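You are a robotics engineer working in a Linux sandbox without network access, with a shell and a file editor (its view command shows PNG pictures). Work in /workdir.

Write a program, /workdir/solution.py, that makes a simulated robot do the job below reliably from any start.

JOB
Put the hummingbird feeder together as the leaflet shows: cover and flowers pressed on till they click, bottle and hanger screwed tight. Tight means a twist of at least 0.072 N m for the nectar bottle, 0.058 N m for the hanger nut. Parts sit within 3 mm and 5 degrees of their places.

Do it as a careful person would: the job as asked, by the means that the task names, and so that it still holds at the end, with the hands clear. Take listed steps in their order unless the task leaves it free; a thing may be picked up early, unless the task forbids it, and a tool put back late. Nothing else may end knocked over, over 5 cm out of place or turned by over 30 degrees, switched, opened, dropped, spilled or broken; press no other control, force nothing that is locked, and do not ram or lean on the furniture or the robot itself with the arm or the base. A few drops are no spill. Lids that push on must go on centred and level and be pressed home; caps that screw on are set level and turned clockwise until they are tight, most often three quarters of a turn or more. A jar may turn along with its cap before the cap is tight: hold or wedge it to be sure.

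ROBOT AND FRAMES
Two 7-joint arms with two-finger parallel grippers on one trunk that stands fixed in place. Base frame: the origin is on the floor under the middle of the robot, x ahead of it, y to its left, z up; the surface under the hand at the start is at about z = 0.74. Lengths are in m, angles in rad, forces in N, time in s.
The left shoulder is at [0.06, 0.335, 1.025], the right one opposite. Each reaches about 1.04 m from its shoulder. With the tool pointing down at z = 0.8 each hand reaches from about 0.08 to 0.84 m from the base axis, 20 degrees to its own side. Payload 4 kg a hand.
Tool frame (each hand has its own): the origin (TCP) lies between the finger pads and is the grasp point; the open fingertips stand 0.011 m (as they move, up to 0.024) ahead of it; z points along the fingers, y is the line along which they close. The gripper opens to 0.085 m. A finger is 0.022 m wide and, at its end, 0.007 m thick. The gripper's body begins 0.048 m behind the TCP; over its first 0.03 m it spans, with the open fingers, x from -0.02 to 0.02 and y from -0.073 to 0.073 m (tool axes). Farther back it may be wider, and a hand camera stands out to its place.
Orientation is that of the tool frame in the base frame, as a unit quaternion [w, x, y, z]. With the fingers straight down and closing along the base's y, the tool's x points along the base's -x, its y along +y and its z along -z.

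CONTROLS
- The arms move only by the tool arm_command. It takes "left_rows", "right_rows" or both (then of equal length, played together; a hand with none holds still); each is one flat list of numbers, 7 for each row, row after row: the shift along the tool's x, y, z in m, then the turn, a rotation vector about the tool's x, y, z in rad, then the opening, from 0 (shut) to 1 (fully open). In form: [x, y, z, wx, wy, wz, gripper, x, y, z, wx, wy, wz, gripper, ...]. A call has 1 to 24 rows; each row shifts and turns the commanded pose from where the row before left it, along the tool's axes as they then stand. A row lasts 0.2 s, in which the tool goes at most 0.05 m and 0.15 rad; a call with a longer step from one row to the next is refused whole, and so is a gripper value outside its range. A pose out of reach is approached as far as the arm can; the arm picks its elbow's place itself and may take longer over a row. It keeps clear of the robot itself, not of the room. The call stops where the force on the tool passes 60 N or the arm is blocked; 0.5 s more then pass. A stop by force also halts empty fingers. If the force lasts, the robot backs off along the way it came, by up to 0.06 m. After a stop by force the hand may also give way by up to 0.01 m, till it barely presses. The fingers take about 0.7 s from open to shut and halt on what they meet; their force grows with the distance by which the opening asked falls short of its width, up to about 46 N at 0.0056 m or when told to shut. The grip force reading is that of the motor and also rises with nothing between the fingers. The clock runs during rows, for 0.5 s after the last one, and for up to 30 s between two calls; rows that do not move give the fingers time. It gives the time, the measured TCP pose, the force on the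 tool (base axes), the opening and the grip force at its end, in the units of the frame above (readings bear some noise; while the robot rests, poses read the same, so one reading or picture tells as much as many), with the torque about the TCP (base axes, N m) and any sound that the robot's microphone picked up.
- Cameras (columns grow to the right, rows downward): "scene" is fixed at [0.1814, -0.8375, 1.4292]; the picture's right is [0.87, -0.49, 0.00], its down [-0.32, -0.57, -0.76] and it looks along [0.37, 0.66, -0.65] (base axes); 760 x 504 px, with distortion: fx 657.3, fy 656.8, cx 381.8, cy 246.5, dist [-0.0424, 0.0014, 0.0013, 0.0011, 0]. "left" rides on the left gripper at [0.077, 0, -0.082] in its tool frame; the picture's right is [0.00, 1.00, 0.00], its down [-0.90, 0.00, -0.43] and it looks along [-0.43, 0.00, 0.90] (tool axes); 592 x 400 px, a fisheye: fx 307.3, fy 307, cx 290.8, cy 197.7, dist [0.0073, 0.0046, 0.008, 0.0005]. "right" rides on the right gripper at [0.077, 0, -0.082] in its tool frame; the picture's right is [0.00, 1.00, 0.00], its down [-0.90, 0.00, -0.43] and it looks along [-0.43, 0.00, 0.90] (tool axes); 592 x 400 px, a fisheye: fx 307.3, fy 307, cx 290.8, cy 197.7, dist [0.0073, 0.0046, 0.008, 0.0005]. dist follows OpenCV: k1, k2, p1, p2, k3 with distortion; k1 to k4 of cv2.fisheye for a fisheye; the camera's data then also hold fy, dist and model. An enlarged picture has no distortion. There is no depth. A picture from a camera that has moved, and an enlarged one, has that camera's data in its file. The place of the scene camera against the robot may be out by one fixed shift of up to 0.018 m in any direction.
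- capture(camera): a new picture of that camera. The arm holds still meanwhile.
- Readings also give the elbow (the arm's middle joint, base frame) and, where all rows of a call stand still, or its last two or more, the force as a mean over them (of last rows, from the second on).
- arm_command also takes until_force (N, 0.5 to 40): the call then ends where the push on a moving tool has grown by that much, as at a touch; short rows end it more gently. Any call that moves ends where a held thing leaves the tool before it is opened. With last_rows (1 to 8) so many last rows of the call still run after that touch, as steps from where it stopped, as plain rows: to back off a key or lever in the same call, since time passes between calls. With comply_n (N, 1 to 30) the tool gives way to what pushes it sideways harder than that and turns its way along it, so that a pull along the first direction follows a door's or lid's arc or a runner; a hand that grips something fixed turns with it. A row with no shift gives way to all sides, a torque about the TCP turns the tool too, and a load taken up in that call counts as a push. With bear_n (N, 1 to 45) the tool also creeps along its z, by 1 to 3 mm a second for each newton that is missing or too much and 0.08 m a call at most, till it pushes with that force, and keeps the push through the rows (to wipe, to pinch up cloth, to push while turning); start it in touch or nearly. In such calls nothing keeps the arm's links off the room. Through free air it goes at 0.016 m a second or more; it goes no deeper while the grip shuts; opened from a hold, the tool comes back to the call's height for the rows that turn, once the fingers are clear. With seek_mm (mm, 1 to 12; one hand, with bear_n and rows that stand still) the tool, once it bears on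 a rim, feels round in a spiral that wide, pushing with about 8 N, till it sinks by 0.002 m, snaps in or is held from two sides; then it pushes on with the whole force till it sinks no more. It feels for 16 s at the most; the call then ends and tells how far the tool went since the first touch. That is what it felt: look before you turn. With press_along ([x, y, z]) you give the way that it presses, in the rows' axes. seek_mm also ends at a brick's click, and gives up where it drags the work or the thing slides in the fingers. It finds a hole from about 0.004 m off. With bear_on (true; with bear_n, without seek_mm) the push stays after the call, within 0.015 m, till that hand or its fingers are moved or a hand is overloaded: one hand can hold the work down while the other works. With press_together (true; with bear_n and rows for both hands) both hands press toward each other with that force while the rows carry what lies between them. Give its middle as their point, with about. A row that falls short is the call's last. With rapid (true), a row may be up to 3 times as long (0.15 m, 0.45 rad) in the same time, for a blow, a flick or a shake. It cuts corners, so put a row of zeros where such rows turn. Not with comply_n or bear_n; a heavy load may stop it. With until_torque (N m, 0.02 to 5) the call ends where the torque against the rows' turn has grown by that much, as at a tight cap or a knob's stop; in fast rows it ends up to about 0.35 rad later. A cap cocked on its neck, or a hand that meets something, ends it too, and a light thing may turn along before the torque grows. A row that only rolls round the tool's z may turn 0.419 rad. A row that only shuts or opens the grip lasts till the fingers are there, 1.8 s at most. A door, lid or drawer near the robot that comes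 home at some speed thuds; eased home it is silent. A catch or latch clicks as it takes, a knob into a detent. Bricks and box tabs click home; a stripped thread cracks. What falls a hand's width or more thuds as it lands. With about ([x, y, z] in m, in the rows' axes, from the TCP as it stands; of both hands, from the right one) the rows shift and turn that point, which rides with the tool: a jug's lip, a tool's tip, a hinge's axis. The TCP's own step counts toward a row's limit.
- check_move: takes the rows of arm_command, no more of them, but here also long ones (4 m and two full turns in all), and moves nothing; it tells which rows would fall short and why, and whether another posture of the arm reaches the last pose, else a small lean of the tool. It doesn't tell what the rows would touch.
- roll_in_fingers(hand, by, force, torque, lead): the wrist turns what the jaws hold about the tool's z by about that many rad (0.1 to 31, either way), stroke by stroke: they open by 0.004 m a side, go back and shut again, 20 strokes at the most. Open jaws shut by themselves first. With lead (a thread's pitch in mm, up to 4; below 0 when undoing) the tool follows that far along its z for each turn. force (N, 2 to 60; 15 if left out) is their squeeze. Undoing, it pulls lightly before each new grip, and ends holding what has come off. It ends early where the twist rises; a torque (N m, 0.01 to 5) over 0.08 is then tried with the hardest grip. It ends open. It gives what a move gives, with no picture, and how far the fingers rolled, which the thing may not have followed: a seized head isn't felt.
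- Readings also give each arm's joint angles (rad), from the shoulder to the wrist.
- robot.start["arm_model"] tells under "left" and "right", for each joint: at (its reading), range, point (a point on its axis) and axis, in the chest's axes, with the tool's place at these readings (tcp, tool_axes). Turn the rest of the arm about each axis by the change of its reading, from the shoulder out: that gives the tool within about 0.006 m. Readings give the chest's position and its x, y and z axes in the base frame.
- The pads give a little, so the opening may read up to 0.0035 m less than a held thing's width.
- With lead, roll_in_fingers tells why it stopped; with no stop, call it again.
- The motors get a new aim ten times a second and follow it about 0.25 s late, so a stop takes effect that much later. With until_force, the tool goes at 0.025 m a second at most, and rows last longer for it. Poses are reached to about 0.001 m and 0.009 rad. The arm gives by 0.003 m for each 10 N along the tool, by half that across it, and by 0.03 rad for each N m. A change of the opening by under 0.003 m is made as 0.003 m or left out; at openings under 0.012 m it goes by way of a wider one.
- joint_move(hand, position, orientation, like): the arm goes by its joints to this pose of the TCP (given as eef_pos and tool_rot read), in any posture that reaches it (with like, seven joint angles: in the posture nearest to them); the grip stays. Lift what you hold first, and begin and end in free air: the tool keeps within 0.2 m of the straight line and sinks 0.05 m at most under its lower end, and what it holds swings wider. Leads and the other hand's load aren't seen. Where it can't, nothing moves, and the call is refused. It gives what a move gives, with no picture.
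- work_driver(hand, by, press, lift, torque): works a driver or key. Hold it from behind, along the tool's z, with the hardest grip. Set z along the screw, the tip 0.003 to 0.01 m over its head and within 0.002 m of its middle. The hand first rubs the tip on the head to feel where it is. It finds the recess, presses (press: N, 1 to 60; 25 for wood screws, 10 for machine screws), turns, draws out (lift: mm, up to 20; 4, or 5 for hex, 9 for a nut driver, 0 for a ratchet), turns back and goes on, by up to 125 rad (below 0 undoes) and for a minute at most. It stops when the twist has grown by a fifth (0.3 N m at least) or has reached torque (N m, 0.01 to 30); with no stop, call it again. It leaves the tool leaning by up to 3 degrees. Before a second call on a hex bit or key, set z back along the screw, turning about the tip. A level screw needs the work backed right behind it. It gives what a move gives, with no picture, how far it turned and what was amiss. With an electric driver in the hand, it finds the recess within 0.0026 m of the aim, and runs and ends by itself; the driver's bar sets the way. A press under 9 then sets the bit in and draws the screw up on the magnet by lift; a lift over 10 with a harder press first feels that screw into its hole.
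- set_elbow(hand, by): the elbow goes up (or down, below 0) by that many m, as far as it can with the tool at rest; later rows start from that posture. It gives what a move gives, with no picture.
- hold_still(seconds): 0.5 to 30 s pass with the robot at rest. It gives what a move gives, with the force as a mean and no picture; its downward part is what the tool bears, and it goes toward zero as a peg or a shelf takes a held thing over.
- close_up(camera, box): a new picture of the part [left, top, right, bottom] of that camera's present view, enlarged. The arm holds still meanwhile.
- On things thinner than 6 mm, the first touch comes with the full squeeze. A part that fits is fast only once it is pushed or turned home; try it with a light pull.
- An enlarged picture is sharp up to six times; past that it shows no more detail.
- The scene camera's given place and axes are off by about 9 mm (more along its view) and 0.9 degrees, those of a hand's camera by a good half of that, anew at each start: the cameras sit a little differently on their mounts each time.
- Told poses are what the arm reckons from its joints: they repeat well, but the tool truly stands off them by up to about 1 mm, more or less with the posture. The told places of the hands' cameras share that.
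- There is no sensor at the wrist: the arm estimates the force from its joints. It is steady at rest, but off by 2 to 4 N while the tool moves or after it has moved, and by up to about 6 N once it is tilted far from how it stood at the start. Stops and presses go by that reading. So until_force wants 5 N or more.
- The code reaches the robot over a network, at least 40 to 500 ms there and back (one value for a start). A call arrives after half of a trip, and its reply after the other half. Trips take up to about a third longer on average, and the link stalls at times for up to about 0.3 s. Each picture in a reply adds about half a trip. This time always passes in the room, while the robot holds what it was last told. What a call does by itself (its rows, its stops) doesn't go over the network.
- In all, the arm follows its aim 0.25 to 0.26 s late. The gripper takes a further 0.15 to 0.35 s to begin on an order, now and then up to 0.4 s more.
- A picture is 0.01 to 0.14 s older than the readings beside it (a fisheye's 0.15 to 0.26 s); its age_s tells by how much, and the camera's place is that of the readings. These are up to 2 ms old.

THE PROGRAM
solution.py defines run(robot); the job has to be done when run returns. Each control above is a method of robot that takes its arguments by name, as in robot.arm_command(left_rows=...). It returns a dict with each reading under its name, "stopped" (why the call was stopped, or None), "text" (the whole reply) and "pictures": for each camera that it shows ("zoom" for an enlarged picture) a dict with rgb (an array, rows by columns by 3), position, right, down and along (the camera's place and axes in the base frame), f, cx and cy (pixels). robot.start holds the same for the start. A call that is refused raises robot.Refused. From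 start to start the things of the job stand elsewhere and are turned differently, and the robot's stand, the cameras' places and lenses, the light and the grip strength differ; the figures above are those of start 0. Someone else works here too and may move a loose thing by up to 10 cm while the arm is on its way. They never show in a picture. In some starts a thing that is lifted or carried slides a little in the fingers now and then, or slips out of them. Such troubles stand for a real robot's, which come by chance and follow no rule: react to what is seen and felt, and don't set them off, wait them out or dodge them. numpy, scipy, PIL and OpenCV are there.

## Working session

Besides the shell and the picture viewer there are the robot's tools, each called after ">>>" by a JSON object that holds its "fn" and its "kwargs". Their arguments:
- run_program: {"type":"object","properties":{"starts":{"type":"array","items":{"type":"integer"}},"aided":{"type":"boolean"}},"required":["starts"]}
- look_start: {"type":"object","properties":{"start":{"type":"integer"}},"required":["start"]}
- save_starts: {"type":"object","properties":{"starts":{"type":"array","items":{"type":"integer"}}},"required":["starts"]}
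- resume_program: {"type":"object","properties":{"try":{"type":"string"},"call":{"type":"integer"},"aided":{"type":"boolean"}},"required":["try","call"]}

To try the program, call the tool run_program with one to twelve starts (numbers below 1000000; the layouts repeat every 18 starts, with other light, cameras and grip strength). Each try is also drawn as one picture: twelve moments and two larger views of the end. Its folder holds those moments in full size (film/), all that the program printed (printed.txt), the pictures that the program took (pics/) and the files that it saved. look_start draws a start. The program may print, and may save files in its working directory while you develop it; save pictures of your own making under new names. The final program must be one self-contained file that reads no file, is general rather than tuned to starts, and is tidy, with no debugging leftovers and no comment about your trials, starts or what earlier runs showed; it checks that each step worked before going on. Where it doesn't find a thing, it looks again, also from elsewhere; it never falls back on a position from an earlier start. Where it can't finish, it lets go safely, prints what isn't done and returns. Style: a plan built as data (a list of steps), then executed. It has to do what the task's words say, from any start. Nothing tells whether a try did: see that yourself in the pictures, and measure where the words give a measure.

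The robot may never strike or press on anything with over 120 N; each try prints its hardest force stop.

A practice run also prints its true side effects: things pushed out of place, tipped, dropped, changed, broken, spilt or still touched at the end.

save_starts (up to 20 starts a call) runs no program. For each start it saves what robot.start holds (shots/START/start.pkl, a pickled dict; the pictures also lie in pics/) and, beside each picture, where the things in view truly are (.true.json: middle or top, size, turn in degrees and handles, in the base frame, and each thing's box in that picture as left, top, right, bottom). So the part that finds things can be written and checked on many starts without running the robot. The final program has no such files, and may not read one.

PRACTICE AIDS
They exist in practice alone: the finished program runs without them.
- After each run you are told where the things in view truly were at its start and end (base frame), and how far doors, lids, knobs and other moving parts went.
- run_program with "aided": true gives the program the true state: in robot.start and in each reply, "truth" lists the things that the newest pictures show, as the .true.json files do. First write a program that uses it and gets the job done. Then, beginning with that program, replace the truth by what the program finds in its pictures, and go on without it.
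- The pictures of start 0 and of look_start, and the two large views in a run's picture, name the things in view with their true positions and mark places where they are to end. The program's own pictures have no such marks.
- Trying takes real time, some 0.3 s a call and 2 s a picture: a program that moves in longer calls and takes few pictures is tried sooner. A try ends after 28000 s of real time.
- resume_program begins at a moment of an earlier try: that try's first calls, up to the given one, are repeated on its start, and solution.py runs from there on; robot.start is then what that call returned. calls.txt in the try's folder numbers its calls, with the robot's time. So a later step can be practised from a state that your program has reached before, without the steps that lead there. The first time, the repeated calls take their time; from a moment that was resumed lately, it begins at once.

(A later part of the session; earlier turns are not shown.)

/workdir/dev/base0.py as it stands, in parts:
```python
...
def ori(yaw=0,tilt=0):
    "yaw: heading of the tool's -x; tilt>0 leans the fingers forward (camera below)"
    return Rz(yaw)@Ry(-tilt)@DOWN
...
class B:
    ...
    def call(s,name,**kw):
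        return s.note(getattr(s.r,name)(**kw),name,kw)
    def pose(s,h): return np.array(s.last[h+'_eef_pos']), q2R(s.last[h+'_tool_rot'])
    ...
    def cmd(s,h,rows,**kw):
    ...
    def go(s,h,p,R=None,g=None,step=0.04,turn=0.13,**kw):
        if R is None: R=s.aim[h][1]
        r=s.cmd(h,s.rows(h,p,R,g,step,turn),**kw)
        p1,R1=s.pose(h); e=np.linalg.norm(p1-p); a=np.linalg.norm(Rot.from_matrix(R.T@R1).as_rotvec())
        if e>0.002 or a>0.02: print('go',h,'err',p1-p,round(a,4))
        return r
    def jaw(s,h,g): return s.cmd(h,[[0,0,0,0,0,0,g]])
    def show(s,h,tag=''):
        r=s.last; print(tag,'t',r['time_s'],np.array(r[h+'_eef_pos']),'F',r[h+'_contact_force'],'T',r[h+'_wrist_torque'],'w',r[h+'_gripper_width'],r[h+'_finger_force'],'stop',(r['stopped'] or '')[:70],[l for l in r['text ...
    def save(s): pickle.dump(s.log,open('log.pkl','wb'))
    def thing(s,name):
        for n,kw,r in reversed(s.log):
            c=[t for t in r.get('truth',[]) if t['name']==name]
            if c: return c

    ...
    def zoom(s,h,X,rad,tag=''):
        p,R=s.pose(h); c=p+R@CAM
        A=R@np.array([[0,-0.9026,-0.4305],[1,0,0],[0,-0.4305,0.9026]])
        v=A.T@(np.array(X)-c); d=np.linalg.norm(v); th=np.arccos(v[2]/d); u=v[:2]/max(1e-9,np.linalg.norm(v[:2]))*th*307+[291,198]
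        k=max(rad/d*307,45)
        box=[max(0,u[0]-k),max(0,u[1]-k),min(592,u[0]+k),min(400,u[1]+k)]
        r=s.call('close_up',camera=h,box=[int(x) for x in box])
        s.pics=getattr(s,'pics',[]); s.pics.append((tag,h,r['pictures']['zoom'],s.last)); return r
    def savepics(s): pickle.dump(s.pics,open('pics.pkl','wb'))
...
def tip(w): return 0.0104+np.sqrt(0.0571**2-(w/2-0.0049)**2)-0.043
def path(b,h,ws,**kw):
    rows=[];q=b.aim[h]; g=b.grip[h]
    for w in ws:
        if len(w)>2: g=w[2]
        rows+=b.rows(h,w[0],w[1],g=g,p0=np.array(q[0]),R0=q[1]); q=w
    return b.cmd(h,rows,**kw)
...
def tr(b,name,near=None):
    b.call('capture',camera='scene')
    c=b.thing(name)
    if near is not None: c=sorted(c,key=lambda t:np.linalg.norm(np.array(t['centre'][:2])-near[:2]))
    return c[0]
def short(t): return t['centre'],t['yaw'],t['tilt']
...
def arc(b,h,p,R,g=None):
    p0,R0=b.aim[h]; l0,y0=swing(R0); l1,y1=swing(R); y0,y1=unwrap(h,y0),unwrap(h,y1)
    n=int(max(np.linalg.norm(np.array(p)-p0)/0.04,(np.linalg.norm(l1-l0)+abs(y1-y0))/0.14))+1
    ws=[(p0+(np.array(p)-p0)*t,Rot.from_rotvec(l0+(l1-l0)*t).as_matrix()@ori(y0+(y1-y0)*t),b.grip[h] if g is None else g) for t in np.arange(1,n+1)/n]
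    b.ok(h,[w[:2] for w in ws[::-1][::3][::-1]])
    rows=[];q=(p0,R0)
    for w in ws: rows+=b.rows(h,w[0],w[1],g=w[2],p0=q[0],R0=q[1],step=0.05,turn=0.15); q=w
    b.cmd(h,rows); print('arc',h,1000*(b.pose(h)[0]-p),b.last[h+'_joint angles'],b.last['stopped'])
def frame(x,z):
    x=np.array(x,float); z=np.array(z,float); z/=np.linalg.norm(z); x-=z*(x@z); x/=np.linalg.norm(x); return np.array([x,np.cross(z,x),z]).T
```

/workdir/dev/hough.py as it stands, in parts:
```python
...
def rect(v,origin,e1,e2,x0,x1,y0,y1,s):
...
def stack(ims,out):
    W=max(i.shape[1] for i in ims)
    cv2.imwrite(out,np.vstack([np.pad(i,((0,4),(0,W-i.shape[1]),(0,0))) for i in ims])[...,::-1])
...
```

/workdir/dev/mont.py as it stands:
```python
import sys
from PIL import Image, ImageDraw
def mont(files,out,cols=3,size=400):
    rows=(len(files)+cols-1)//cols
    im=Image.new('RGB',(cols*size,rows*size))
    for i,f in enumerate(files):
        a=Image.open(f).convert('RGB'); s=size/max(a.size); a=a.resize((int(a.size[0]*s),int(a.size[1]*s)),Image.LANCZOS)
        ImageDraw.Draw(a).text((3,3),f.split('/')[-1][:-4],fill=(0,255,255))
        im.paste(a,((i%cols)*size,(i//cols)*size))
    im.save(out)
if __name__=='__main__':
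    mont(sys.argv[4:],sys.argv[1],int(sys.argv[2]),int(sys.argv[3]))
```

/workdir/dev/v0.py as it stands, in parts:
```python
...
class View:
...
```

>>> {"fn": "resume_program", "kwargs": {"try": "007_start0", "call": 170, "aided": true}}

```text
start 0: the program ran to its end; ended at 274 s after 48 calls; force stops 0; side effects: hum bottle is still touched; picture: runs/008_start0/film.png
truly, at the start (base frame, m): feeder basin middle [0.565, -0.093, 0.754], turned 106.0 degrees; perch ring middle [0.592, 0.154, 0.747], turned -82.0 degrees; bottle seal middle [0.348, 0.043, 0.744], turned 19.0 degrees; rain guard middle [0.555, -0.487, 0.757], turned 106.0 degrees; ant moat middle [0.36, 0.14, 0.75], turned -116.0 degrees; basin cover middle [0.59, -0.272, 0.756], turned -98.0 degrees; feeder flower middle [0.421, -0.021, 0.751], turned -92.0 degrees; feeder flower middle [0.332, -0.085, 0.751], turned -121.0 degrees; feeder flower middle [0.335, -0.404, 0.751], turned -162.0 degrees; feeder flower middle [0.443, -0.129, 0.751], turned 30.0 degrees; feeder flower middle [0.373, -0.132, 0.751], turned 9.0 degrees; feeder flower middle [0.45, -0.075, 0.751], turned -143.0 degrees; nectar bottle middle [0.389, 0.348, 0.769], turned 166.0 degrees; hanger nut middle [0.513, 0.368, 0.748], turned -44.0 degrees; flower holder middle [0.435, -0.295, 0.749], turned -90.0 degrees; leaflet middle [0.81, -0.142, 0.873], turned -88.0 degrees
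truly, at the end (base frame, m): feeder basin middle [0.567, -0.088, 0.754], turned 107.0 degrees; perch ring middle [0.567, -0.088, 0.754], turned -81.0 degrees; bottle seal middle [0.444, -0.014, 0.744], turned 16.0 degrees; rain guard middle [0.555, -0.487, 0.757], turned 106.0 degrees; ant moat middle [0.36, 0.14, 0.75], turned -116.0 degrees; basin cover middle [0.567, -0.088, 0.777], turned -98.0 degrees; feeder flower middle [0.561, -0.133, 0.773], turned -91.0 degrees; feeder flower middle [0.602, -0.116, 0.774], turned -119.0 degrees; feeder flower middle [0.608, -0.071, 0.773], turned -160.0 degrees; feeder flower middle [0.573, -0.044, 0.774], turned 30.0 degrees; feeder flower middle [0.531, -0.06, 0.774], turned 9.0 degrees; feeder flower middle [0.525, -0.105, 0.774], turned -143.0 degrees; nectar bottle middle [0.567, -0.088, 0.87], turned 120.0 degrees; hanger nut middle [0.513, 0.368, 0.748], turned -44.0 degrees; leaflet middle [0.81, -0.142, 0.873], turned -88.0 degrees; flower holder middle [0.435, -0.295, 0.749], turned -90.0 degrees
arc left [ 0.3  0.2 -0.4] [-1.002, 1.052, -0.841, 2.005, -0.691, 0.977, 2.443] None
arc right [ 0.3 -0.4  0.4] [-0.157, 0.684, -1.079, 1.806, 0.686, 1.082, 1.962] None
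arc right [ 0.3 -0.4  0.2] [-0.157, 0.684, -1.079, 1.806, 0.686, 1.082, 1.962] None
arc right [-0.1 -0.3  0. ] [0.07, 0.517, -0.651, 1.81, 0.375, 0.946, 0.686] None
arc right [-0.2 -0.3  0. ] [0.07, 0.517, -0.653, 1.812, 0.377, 0.946, 0.688] None
arc right [ 0.2 -0.1  0.7] [-0.883, 0.398, -1.337, 1.672, 0.393, 1.382, 2.635] None
arc left [0.3679 0.1041 0.4   ] [-0.127, 0.29, -0.066, 2.201, 0.037, 0.653, 0.278] None
grip t 245.1 [0.3685 0.3535 0.7689] F [1.4, -0.4, 0.5] T [0.01, 0.32, 0.09] w 0.0556 45.6 stop  []
 t 246.5 [0.3687 0.3527 0.8791] F [0.3, -0.9, 0.0] T [0.0, 0.03, -0.06] w 0.0556 45.1 stop  []
arc left [-0.8  0.4 -0.8] [-1.103, 2.093, -1.243, 2.396, -0.227, -0.25, 2.402] None
 t 251.1 [0.4192 0.0804 0.8792] F [1.3, 1.7, -1.1] T [-0.48, 0.16, -0.01] w 0.0556 45.2 stop  []
([0.42, 0.08, 0.9], 112.0, 0)
arc right [-0.7     0.5    -0.0569] [0.417, 0.78, -1.04, 1.052, 0.649, 1.618, 2.281] None
down t 258.7 [0.42   0.0793 0.9559] F [1.6, 1.5, -0.4] T [-0.01, 0.11, 0.01] w 0.0412 0.1 stop  []
grip t 260.1 [0.4196 0.0794 0.9567] F [-0.3, 3.3, -0.1] T [-0.09, -0.03, 0.03] w 0.0248 46.0 stop  []
 t 260.1 [0.4196 0.0799 0.8788] F [1.5, -0.4, -0.6] T [-0.38, 0.1, 0.05] w 0.0556 45.6 stop  []
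 t 261.8 [0.4198 0.0789 0.9563] F [0.6, 1.1, -0.7] T [-0.08, -0.01, 0.09] w 0.0248 45.7 stop  []
([0.42, 0.079, 0.9], 112.0, 0)
arc left [-0.2  0.8  0.7] [-0.782, 0.318, -0.909, 1.953, 0.3, 1.012, 1.831] None
arc right [ 0.1    -1.3    -0.0569] [-0.012, 0.887, -1.065, 1.162, 0.747, 1.48, 2.737] None
([0.566, -0.088, 0.904], 119.0, 0) [ 0.566  -0.088   0.9306]
go right err [ 0.0003 -0.0009  0.0162] 0.0055
touch t 273.8 [ 0.5663 -0.0889  0.9268] F [0.0, 0.8, 0.1] T [-0.08, 0.07, 0.11] w 0.0248 45.8 stop stopped in row 11 (right hand): the force on the tool changed by as mu []
[ 0.3    -0.9    -3.7569] ([0.567, -0.088, 0.87], 120.0, 0)
```

```bash
cd /workdir; ls runs/008_start0/pics/*.png | xargs -n1 basename | tr '\n' ' '; cd runs/008_start0/pics; python3 ../../../dev/mont.py /tmp/m.png 4 380 $(ls *.png | grep -v scene | grep -v ^000 | tail -12)
```

```text
208_zoom.png 211_zoom.png 214_zoom.png 217_zoom.png 226_left.png 230_scene.png 231_left.png 234_right.png 235_zoom.png 238_left.png 239_zoom.png 241_scene.png 243_left.png 244_zoom.png 247_scene.png 250_scene.png 251_right.png 253_scene.png 
```

View /tmp/m.png

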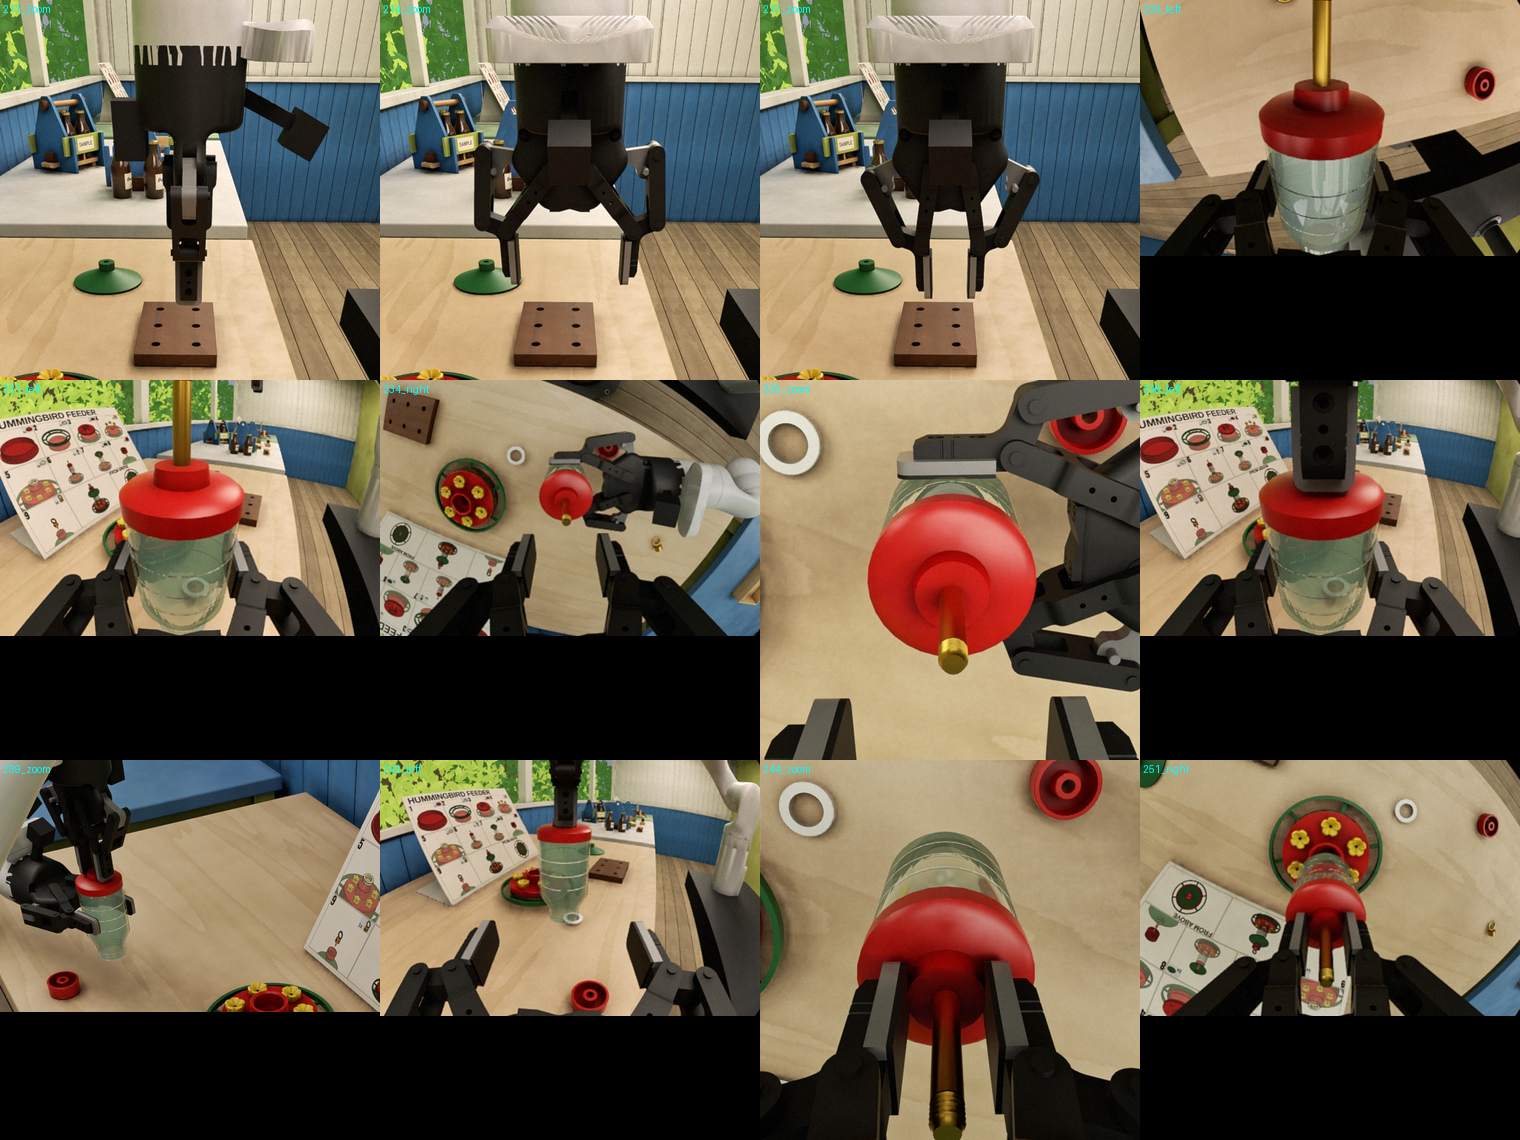

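```bash
cd /workdir; cat > /tmp/t.py <<'EOF'
import sys; sys.path.insert(0,'dev')
from hough import *
Q=pickle.load(open('runs/008_start0/pics.pkl','rb'))
ims=[rect(View(Q[i][2],ml),[0.42,-0.12,0.9],[-1,0,0],[0,0,1],a,b,-30,195,2.6) for i,a,b in ((1,-60,115),(2,-85,85),(3,-85,85))]
stack([np.hstack(ims)],'/tmp/m.png')
EOF
python3 /tmp/t.py; cat runs/008_start0/calls.txt | tail -2;  grep -n "" runs/007_start0/calls.txt | sed -n '80,90p' | tr '\n' ';'
```

```text
217 273.8 s arm_command
218 273.9 s capture
80:80 96.7 s capture;81:81 98.6 s arm_command;82:82 100.2 s arm_command;83:83 101.3 s arm_command;84:84 101.4 s capture;85:85 101.6 s capture;86:86 104.5 s arm_command;87:87 105.8 s arm_command;88:88 107.2 s arm_command;89:89 108.4 s arm_command;90:90 108.5 s capture;
```

View /tmp/m.png

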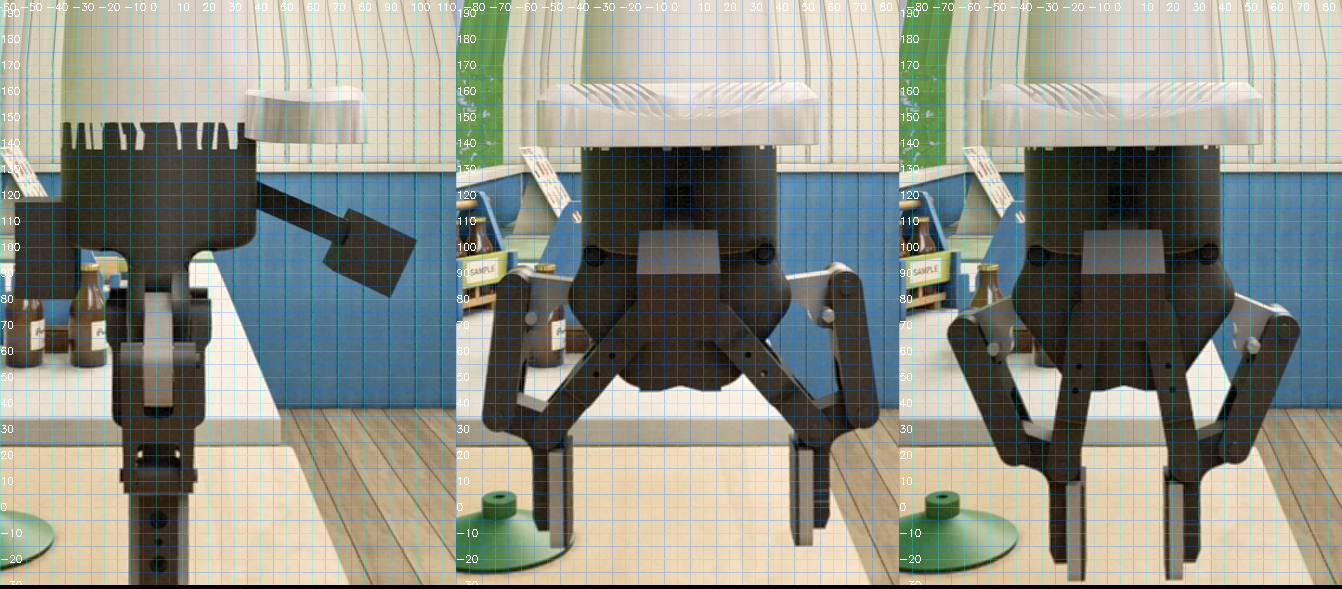

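```bash
cd /workdir && cat dev/base0.py > solution.py; cat >> solution.py <<'EOF'
def run(robot):
    b=B(robot); D=np.radians; G=lambda w:w/0.085
    b.grip={'left':1,'right':0.4}
    h='left'; R=ori(0)
    s=tr(b,'bottle seal'); print(short(s))
    g=np.array([*s['centre'][:2],0.7425+tip(0.038)])
    path(b,h,[(g+[0,0,0.07],R,G(0.05)),(g+[0,0,0.02],R)]); b.go(h,g,step=0.007)
    for w in (0.034,0.03,0.026,0.022):
        b.jaw(h,G(w)); b.show(h,f'seal grip {w}'); b.zoom(h,g-[0,0,0.022],0.032,'seal in hand')
        if b.last['left_finger_force']>6: break
    b.go(h,g+[0,0,0.08]); print(short(tr(b,'bottle seal'))); b.zoom(h,g+[0,0,0.058],0.032,'seal in hand')
    t=np.array(b.thing('basin cover')[0]['centre']); t[2]=0.7945+tip(0.038)
    path(b,h,[(t+[0,0,0.04],R),(t+[0,0,0.008],R)]); b.go(h,t,step=0.003,until_force=6); b.show(h,'touch'); print(1000*(t-b.pose(h)[0]),short(tr(b,'bottle seal')))
    b.jaw(h,G(0.046)); b.show(h); b.go(h,t+[0,0,0.08]); print(short(tr(b,'bottle seal')))
    arc(b,'right',[0.42,-0.3,1.05],ori(0),0.45)
    ax=np.array([np.cos(D(-14.1)),np.sin(D(-14.1)),0]); g=np.array([0.3088,0.3675,0.7685])+0.062*ax; R=frame(ax,[0,0,-1])
    arc(b,h,g+[0,0,0.1],R,G(0.078)); b.go(h,g,step=0.02); b.jaw(h,0); b.go(h,g+[0,0,0.11])
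    H=np.array([0.42,0.08,0.88])
    arc(b,h,H,frame([0,0,1],[0.4,-0.92,0]))
    h='right'; R=ori(D(23)); g=H+[0,0,-0.062+0.1135+tip(0.024)]
    arc(b,h,g+[0,0,0.08],R,G(0.04))
    b.go(h,g,step=0.01,until_force=6); b.jaw(h,0)
    b.jaw('left',1)
    p,R=b.aim['left']; b.go('left',p-R[:,2]*0.12)
    arc(b,'left',[0.4,0.35,0.95],ori(D(60)))
    t=np.array(tr(b,'basin cover')['centre']); t[2]=0.793+0.1135+tip(0.024)
    arc(b,h,t+[0,0,0.03],ori(D(30)))
    b.go(h,t-[0,0,0.02],step=0.004,until_force=6); b.show(h,'touch'); print(1000*(b.pose(h)[0]-t),short(tr(b,'nectar bottle')))
    print('calls',len(b.log)-1)
    for i in range(10):
        b.cmd(h,[[0,0,0,0,0,0.1,0]]*5,bear_n=8); b.show(h,'turn'); print(short(tr(b,'nectar bottle')),short(b.thing('basin cover')[0]),short(b.thing('feeder basin')[0]),short(b.thing('bottle seal')[0]))
    b.save(); b.savepics()
EOF
```

```text
(no output)
```

>>> {"fn": "resume_program", "kwargs": {"try": "007_start0", "call": 170, "aided": true}}

```text
start 0: the program ran to its end; ended at 300 s after 63 calls; force stops 0; side effects: hum bottle is still touched; picture: runs/009_start0/film.png
truly, at the start (base frame, m): feeder basin middle [0.565, -0.093, 0.754], turned 106.0 degrees; perch ring middle [0.592, 0.154, 0.747], turned -82.0 degrees; bottle seal middle [0.348, 0.043, 0.744], turned 19.0 degrees; rain guard middle [0.555, -0.487, 0.757], turned 106.0 degrees; ant moat middle [0.36, 0.14, 0.75], turned -116.0 degrees; basin cover middle [0.59, -0.272, 0.756], turned -98.0 degrees; feeder flower middle [0.421, -0.021, 0.751], turned -92.0 degrees; feeder flower middle [0.332, -0.085, 0.751], turned -121.0 degrees; feeder flower middle [0.335, -0.404, 0.751], turned -162.0 degrees; feeder flower middle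 [0.443, -0.129, 0.751], turned 30.0 degrees; feeder flower middle [0.373, -0.132, 0.751], turned 9.0 degrees; feeder flower middle [0.45, -0.075, 0.751], turned -143.0 degrees; nectar bottle middle [0.389, 0.348, 0.769], turned 166.0 degrees; hanger nut middle [0.513, 0.368, 0.748], turned -44.0 degrees; flower holder middle [0.435, -0.295, 0.749], turned -90.0 degrees; leaflet middle [0.81, -0.142, 0.873], turned -88.0 degrees
truly, at the end (base frame, m): feeder basin middle [0.564, -0.084, 0.754], turned 106.0 degrees; perch ring middle [0.564, -0.084, 0.753], turned -82.0 degrees; bottle seal middle [0.445, 0.016, 0.744], turned -15.0 degrees; rain guard middle [0.555, -0.487, 0.757], turned 106.0 degrees; ant moat middle [0.36, 0.14, 0.75], turned -116.0 degrees; basin cover middle [0.564, -0.084, 0.777], turned -99.0 degrees; feeder flower middle [0.557, -0.129, 0.772], turned -92.0 degrees; feeder flower middle [0.599, -0.112, 0.774], turned -120.0 degrees; feeder flower middle [0.606, -0.068, 0.772], turned -161.0 degrees; feeder flower middle [0.571, -0.04, 0.774], turned 30.0 degrees; feeder flower middle [0.529, -0.056, 0.774], turned 7.0 degrees; feeder flower middle [0.522, -0.1, 0.774], turned -144.0 degrees; nectar bottle middle [0.564, -0.084, 0.867], turned -166.0 degrees; hanger nut middle [0.513, 0.368, 0.748], turned -44.0 degrees; leaflet middle [0.81, -0.142, 0.873], turned -88.0 degrees; flower holder middle [0.435, -0.295, 0.749], turned -90.0 degrees
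[ 0.1    -0.6    -3.5569] ([0.568, -0.086, 0.87], 121.0, 0)
calls 43
turn t 283.2 [ 0.5664 -0.0861  0.9268] F [0.8, 1.7, 6.1] T [0.05, 0.08, -0.02] w 0.0248 45.7 stop  []
([0.569, -0.085, 0.87], 92.0, 0) ([0.569, -0.085, 0.777], -96.0, 0) ([0.569, -0.085, 0.754], 108.0, 0) ([0.445, 0.016, 0.744], -15.0, 180)
turn t 285.1 [ 0.5665 -0.0853  0.9264] F [3.1, 2.3, 7.2] T [0.14, 0.07, 0.04] w 0.0248 45.8 stop  []
([0.569, -0.086, 0.869], 63.0, 0) ([0.569, -0.086, 0.777], -96.0, 0) ([0.569, -0.086, 0.754], 108.0, 0) ([0.445, 0.016, 0.744], -15.0, 180)
turn t 287.0 [ 0.567  -0.0856  0.9262] F [1.8, 3.1, 7.6] T [-0.27, 0.18, -0.03] w 0.0248 45.6 stop  []
([0.568, -0.088, 0.869], 35.0, 0) ([0.568, -0.088, 0.777], -97.0, 0) ([0.568, -0.088, 0.754], 107.0, 0) ([0.445, 0.016, 0.744], -15.0, 180)
turn t 288.9 [ 0.5677 -0.0862  0.9259] F [2.2, 3.9, 7.8] T [-0.31, -0.22, -0.05] w 0.0248 45.8 stop  []
([0.567, -0.089, 0.869], 6.0, 0) ([0.567, -0.089, 0.777], -98.0, 0) ([0.567, -0.089, 0.754], 107.0, 0) ([0.445, 0.016, 0.744], -15.0, 180)
turn t 290.8 [ 0.5683 -0.0872  0.9255] F [3.4, 1.1, 6.7] T [-0.14, -0.03, -0.04] w 0.0248 45.9 stop  []
([0.566, -0.09, 0.869], -22.0, 0) ([0.566, -0.09, 0.777], -99.0, 0) ([0.566, -0.09, 0.754], 106.0, 0) ([0.445, 0.016, 0.744], -15.0, 180)
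turn t 292.6 [ 0.5688 -0.0882  0.9252] F [1.9, 0.0, 8.0] T [-0.26, -0.1, -0.16] w 0.0248 45.6 stop  []
([0.565, -0.09, 0.868], -51.0, 0) ([0.565, -0.09, 0.777], -99.0, 0) ([0.565, -0.09, 0.754], 106.0, 0) ([0.445, 0.016, 0.744], -15.0, 180)
turn t 294.5 [ 0.5681 -0.0889  0.9251] F [2.9, -0.6, 9.2] T [-0.23, 0.3, -0.11] w 0.0248 45.7 stop  []
([0.563, -0.089, 0.868], -80.0, 0) ([0.563, -0.089, 0.777], -99.0, 0) ([0.563, -0.089, 0.754], 106.0, 0) ([0.445, 0.016, 0.744], -15.0, 180)
turn t 296.4 [ 0.5673 -0.0882  0.9248] F [2.2, 1.6, 6.7] T [-0.61, 0.26, 0.09] w 0.0248 45.7 stop  []
([0.563, -0.087, 0.868], -109.0, 0) ([0.563, -0.087, 0.777], -99.0, 0) ([0.563, -0.087, 0.754], 106.0, 0) ([0.445, 0.016, 0.744], -15.0, 180)
turn t 298.2 [ 0.5668 -0.0884  0.9245] F [2.1, -1.8, 6.9] T [-0.15, 0.33, -0.09] w 0.0248 45.6 stop  []
([0.563, -0.085, 0.867], -137.0, 0) ([0.563, -0.085, 0.777], -98.0, 0) ([0.563, -0.085, 0.754], 106.0, 0) ([0.445, 0.016, 0.744], -15.0, 180)
turn t 300.1 [ 0.5663 -0.0884  0.9241] F [0.2, -0.8, 7.8] T [-0.21, 0.29, -0.14] w 0.0248 45.8 stop  []
([0.564, -0.084, 0.867], -166.0, 0) ([0.564, -0.084, 0.777], -99.0, 0) ([0.564, -0.084, 0.754], 106.0, 0) ([0.445, 0.016, 0.744], -15.0, 180)
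```

```bash
cd /workdir; grep -v '^go \|^arc' runs/009_start0/printed.txt | head -16 | cut -c1-200
```

```text
([0.444, -0.014, 0.744], 16.0, 0)
seal grip 0.034 t 222.9 [ 0.443  -0.0133  0.764 ] F [0.1, -0.5, 1.4] T [0.05, 0.0, 0.09] w 0.0344 0.5 stop  []
seal grip 0.03 t 224.3 [ 0.4431 -0.0138  0.7647] F [-0.2, -0.7, 2.9] T [-0.1, -0.02, 0.0] w 0.028 3.5 stop  []
seal grip 0.026 t 225.8 [ 0.4435 -0.0129  0.7642] F [-0.1, -1.0, 2.7] T [-0.02, 0.04, -0.01] w 0.026 4.6 stop  []
seal grip 0.022 t 227.9 [ 0.4437 -0.0136  0.7643] F [0.0, -0.1, 0.6] T [-0.1, 0.08, -0.03] w 0.022 13.1 stop stopped in row 1 (left hand): the held thing left the tool; the comman []
([0.445, -0.014, 0.802], 15.0, 2)
touch t 240.2 [ 0.5667 -0.089   0.8185] F [1.2, -0.7, -0.3] T [0.01, 0.26, -0.04] w 0.0204 0.1 stop  []
[-0.7     1.     -1.2683] ([0.445, 0.016, 0.744], -15.0, 180)
 t 241.8 [ 0.5667 -0.0887  0.8183] F [1.0, -0.5, 0.1] T [-0.01, 0.24, -0.03] w 0.0464 0.2 stop  []
([0.445, 0.016, 0.744], -15.0, 180)
touch t 281.4 [ 0.5661 -0.0886  0.927 ] F [1.6, 2.0, -0.1] T [-0.29, 0.25, 0.09] w 0.0248 46.0 stop stopped in row 11 (right hand): the force on the tool changed by as mu []
[ 0.1    -0.6    -3.5569] ([0.568, -0.086, 0.87], 121.0, 0)
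calls 43
turn t 283.2 [ 0.5664 -0.0861  0.9268] F [0.8, 1.7, 6.1] T [0.05, 0.08, -0.02] w 0.0248 45.7 stop  []
([0.569, -0.085, 0.87], 92.0, 0) ([0.569, -0.085, 0.777], -96.0, 0) ([0.569, -0.085, 0.754], 108.0, 0) ([0.445, 0.016, 0.744], -15.0, 180)
turn t 285.1 [ 0.5665 -0.0853  0.9264] F [3.1, 2.3, 7.2] T [0.14, 0.07, 0.04] w 0.0248 45.8 stop  []
```

```bash
cd /workdir; cd runs/009_start0/pics; python3 ../../../dev/mont.py /tmp/m.png 5 260 $(ls *zoom.png); cd ..; sed -n '1,60p' calls.txt | awk '{printf "%s:%s ",$1,substr($4,1,3)}' | tail -c 100; grep -c . calls.txt
```

```text
m 47:arm 48:arm 49:arm 50:cap 51:cap 52:arm 53:cap 54:arm 55:arm 56:arm 57:arm 58:cap 59:arm 60:cap 233
```

View /tmp/m.png

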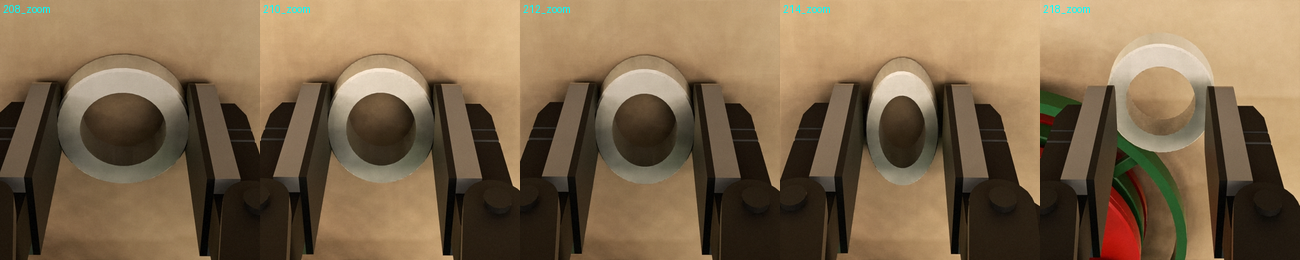

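```bash
cd /workdir && cat dev/base0.py > solution.py; cat >> solution.py <<'EOF'
def run(robot):
    b=B(robot); D=np.radians; G=lambda w:w/0.085
    h='left'; R=ori(0)
    for w,z in ((0.034,0.001),(0.032,0.001),(0.030,0.001),(0.028,0.001),(0.026,0.001),(0.031,0.003)):
        s=tr(b,'bottle seal')
        g=np.array([*s['centre'][:2],0.74+z+tip(w)])
        path(b,h,[(g+[0,0,0.02],R,G(0.05))]); b.jaw(h,G(0.05)); b.go(h,g,step=0.007)
        b.jaw(h,G(w)); out=[w,z,b.last['left_gripper_width'],b.last['left_finger_force']]
        b.go(h,g+[0,0,0.02])
        for i in range(5):
            s=tr(b,'bottle seal'); out.append((round(1000*(b.pose(h)[0][2]-tip(w)-s['centre'][2]),1),s['tilt'],b.last['left_finger_force']))
            if i%2: b.call('hold_still',seconds=5)
            else: path(b,h,[(g+[0,0.12,0.04],R),(g+[0,0,0.02],R)]*2)
        print(str(out).replace('np.float64',''))
        b.go(h,g+[0,0,0.002],step=0.007); b.jaw(h,G(0.05)); b.go(h,g+[0,0,0.02])
    b.save()
EOF
```

```text
(no output)
```

>>> {"fn": "run_program", "kwargs": {"starts": [2], "aided": true}}

```text
start 2: the program ran to its end; ended at 187 s after 114 calls; force stops 0; side effects: none; picture: runs/010_start2/film.png
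truly, at the start (base frame, m): feeder basin middle [0.541, -0.005, 0.754], turned -94.0 degrees; perch ring middle [0.579, 0.225, 0.747], turned 174.0 degrees; bottle seal middle [0.346, -0.025, 0.744], turned 4.0 degrees; rain guard middle [0.59, -0.389, 0.757], turned 22.0 degrees; ant moat middle [0.426, 0.071, 0.75], turned 155.0 degrees; basin cover middle [0.609, -0.181, 0.756], turned -101.0 degrees; feeder flower middle [0.407, -0.078, 0.751], turned -64.0 degrees; feeder flower middle [0.488, -0.122, 0.751], turned 97.0 degrees; feeder flower middle [0.405, -0.412, 0.751], turned 96.0 degrees; feeder flower middle [0.661, -0.017, 0.751], turned 88.0 degrees; feeder flower middle [0.349, -0.078, 0.751], turned -2.0 degrees; feeder flower middle [0.437, -0.142, 0.751], turned -129.0 degrees; nectar bottle middle [0.39, 0.266, 0.769], turned 98.0 degrees; hanger nut middle [0.713, 0.422, 0.748], turned -159.0 degrees; flower holder middle [0.435, -0.245, 0.749], turned -90.0 degrees; leaflet middle [0.827, -0.033, 0.873], turned -86.0 degrees
truly, at the end (base frame, m): feeder basin middle [0.541, -0.005, 0.754], turned -94.0 degrees; perch ring middle [0.579, 0.225, 0.747], turned 174.0 degrees; bottle seal middle [0.345, 0.086, 0.744], turned 15.0 degrees; rain guard middle [0.59, -0.389, 0.757], turned 22.0 degrees; ant moat middle [0.426, 0.071, 0.75], turned 155.0 degrees; basin cover middle [0.609, -0.181, 0.756], turned -101.0 degrees; feeder flower middle [0.407, -0.078, 0.751], turned -64.0 degrees; feeder flower middle [0.488, -0.122, 0.751], turned 97.0 degrees; feeder flower middle [0.405, -0.412, 0.751], turned 96.0 degrees; feeder flower middle [0.661, -0.017, 0.751], turned 88.0 degrees; feeder flower middle [0.349, -0.078, 0.751], turned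 -2.0 degrees; feeder flower middle [0.437, -0.142, 0.751], turned -129.0 degrees; nectar bottle middle [0.39, 0.266, 0.769], turned 98.0 degrees; hanger nut middle [0.713, 0.422, 0.748], turned -159.0 degrees; flower holder middle [0.435, -0.245, 0.749], turned -90.0 degrees
[0.034, 0.001, 0.0343, 1.2, ((-1.3), 0, 0.5), ((16.9), 0, 0.2), ((17.1), 0, 0.0), ((16.8), 0, 0.2), ((17.0), 0, 0.0)]
[0.032, 0.001, 0.0328, 2.1, ((-3.3), 0, 1.8), ((-2.4), 0, 1.4), ((-3.1), 0, 1.1), ((-3.1), 0, 1.6), ((-2.8), 0, 1.2)]
[0.03, 0.001, 0.0304, 2.9, ((-3.2), 0, 2.9), ((-3.3), 0, 1.7), ((-3.0), 0, 2.8), ((-2.6), 0, 2.9), ((-2.4), 0, 2.5)]
[0.028, 0.001, 0.0292, 4.0, ((-2.9), 0, 3.2), ((-2.7), 0, 3.1), ((-2.9), 0, 3.2), ((-2.9), 0, 3.5), ((-3.3), 0, 2.8)]
[0.026, 0.001, 0.0272, 5.2, ((-2.9), 0, 4.6), ((-3.2), 0, 4.1), ((-3.2), 0, 4.6), ((-2.6), 0, 4.3), ((-3.1), 0, 4.5)]
[0.031, 0.003, 0.032, 1.9, ((-0.1), 0, 2.7), ((19.1), 0, 0.1), ((19.3), 0, 0.0), ((19.0), 0, 0.0), ((19.5), 0, 0.1)]
go left err [-0.0005 -0.001   0.0026] 0.0063
```

```bash
cd /workdir; ls dev runs; cat dev/base0.py | tail -42; awk '{printf "%s:%s ",$1,substr($4,1,3)}' runs/009_start0/calls.txt | tail -c 520
```

```text
dev:
base0.py
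cal0.py
h3.py
hough.py
hough2.py
mont.py
showlog.py
v0.py

runs:
002_start0
003_start0
004_start0
005_start0
006_start0
007_start0
008_start0
009_start0
010_start2
def lookpose(X,d,yaw,elev,off=0.0):
    "camera at distance d, seeing X at angle elev from the vertical, off = angle above the optical axis"
    R=ori(yaw,elev+off-np.radians(25.5))
    c=np.array(X)+Rz(yaw)@np.array([-np.sin(elev),0,np.cos(elev)])*d
    return c-R@CAM,R
def tip(w): return 0.0104+np.sqrt(0.0571**2-(w/2-0.0049)**2)-0.043
def path(b,h,ws,**kw):
    rows=[];q=b.aim[h]; g=b.grip[h]
    for w in ws:
        if len(w)>2: g=w[2]
        rows+=b.rows(h,w[0],w[1],g=g,p0=np.array(q[0]),R0=q[1]); q=w
    return b.cmd(h,rows,**kw)
def fine(b,h,p,R,n=2,tol=0.0003):
    for i in range(n):
        p0,R0=b.pose(h); e=np.array(p)-p0
        if np.linalg.norm(e)<tol: break
        b.cmd(h,[[*(R0.T@e),0,0,0,b.grip[h]]])
    print('  fine',1000*(b.pose(h)[0]-p))
def tr(b,name,near=None):
    b.call('capture',camera='scene')
    c=b.thing(name)
    if near is not None: c=sorted(c,key=lambda t:np.linalg.norm(np.array(t['centre'][:2])-near[:2]))
    return c[0]
def short(t): return t['centre'],t['yaw'],t['tilt']
def resync(b,h): b.aim[h]=(b.pose(h)[0],b.aim[h][1])
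def swing(R):
    "R = turn(lean) Rz(yaw) DOWN"
    z=R[:,2]; ax=np.cross([0,0,-1],z); s=np.linalg.norm(ax); lean=ax/max(s,1e-9)*np.arctan2(s,-z[2])
    Y=Rot.from_rotvec(-lean).as_matrix()@R@DOWN
    return lean,np.arctan2(Y[1,0],Y[0,0])
def unwrap(h,yaw):
    c=np.radians(115)*(1 if h=='left' else -1); return (yaw-c+np.pi)%(2*np.pi)-np.pi+c
def arc(b,h,p,R,g=None):
    p0,R0=b.aim[h]; l0,y0=swing(R0); l1,y1=swing(R); y0,y1=unwrap(h,y0),unwrap(h,y1)
    n=int(max(np.linalg.norm(np.array(p)-p0)/0.04,(np.linalg.norm(l1-l0)+abs(y1-y0))/0.14))+1
    ws=[(p0+(np.array(p)-p0)*t,Rot.from_rotvec(l0+(l1-l0)*t).as_matrix()@ori(y0+(y1-y0)*t),b.grip[h] if g is None else g) for t in np.arange(1,n+1)/n]
    b.ok(h,[w[:2] for w in ws[::-1][::3][::-1]])
    rows=[];q=(p0,R0)
    for w in ws: rows+=b.rows(h,w[0],w[1],g=w[2],p0=q[0],R0=q[1],step=0.05,turn=0.15); q=w
    b.cmd(h,rows); print('arc',h,1000*(b.pose(h)[0]-p),b.last[h+'_joint angles'],b.last['stopped'])
def frame(x,z):
    x=np.array(x,float); z=np.array(z,float); z/=np.linalg.norm(z); x-=z*(x@z); x/=np.linalg.norm(x); return np.array([x,np.cross(z,x),z]).T
169:clo 170:arm 171:cap 172:arm 173:arm 174:arm 175:clo 176:arm 177:clo 178:arm 179:clo 180:arm 181:clo 182:arm 183:cap 184:clo 185:arm 186:arm 187:arm 188:cap 189:arm 190:arm 191:cap 192:che 193:arm 194:che 195:arm 196:arm 197:arm 198:arm 199:che 200:arm 201:che 202:arm 203:arm 204:arm 205:arm 206:arm 207:che 208:arm 209:cap 210:che 211:arm 212:arm 213:cap 214:arm 215:cap 216:arm 217:cap 218:arm 219:cap 220:arm 221:cap 222:arm 223:cap 224:arm 225:cap 226:arm 227:cap 228:arm 229:cap 230:arm 231:cap 232:arm 233:cap 
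```

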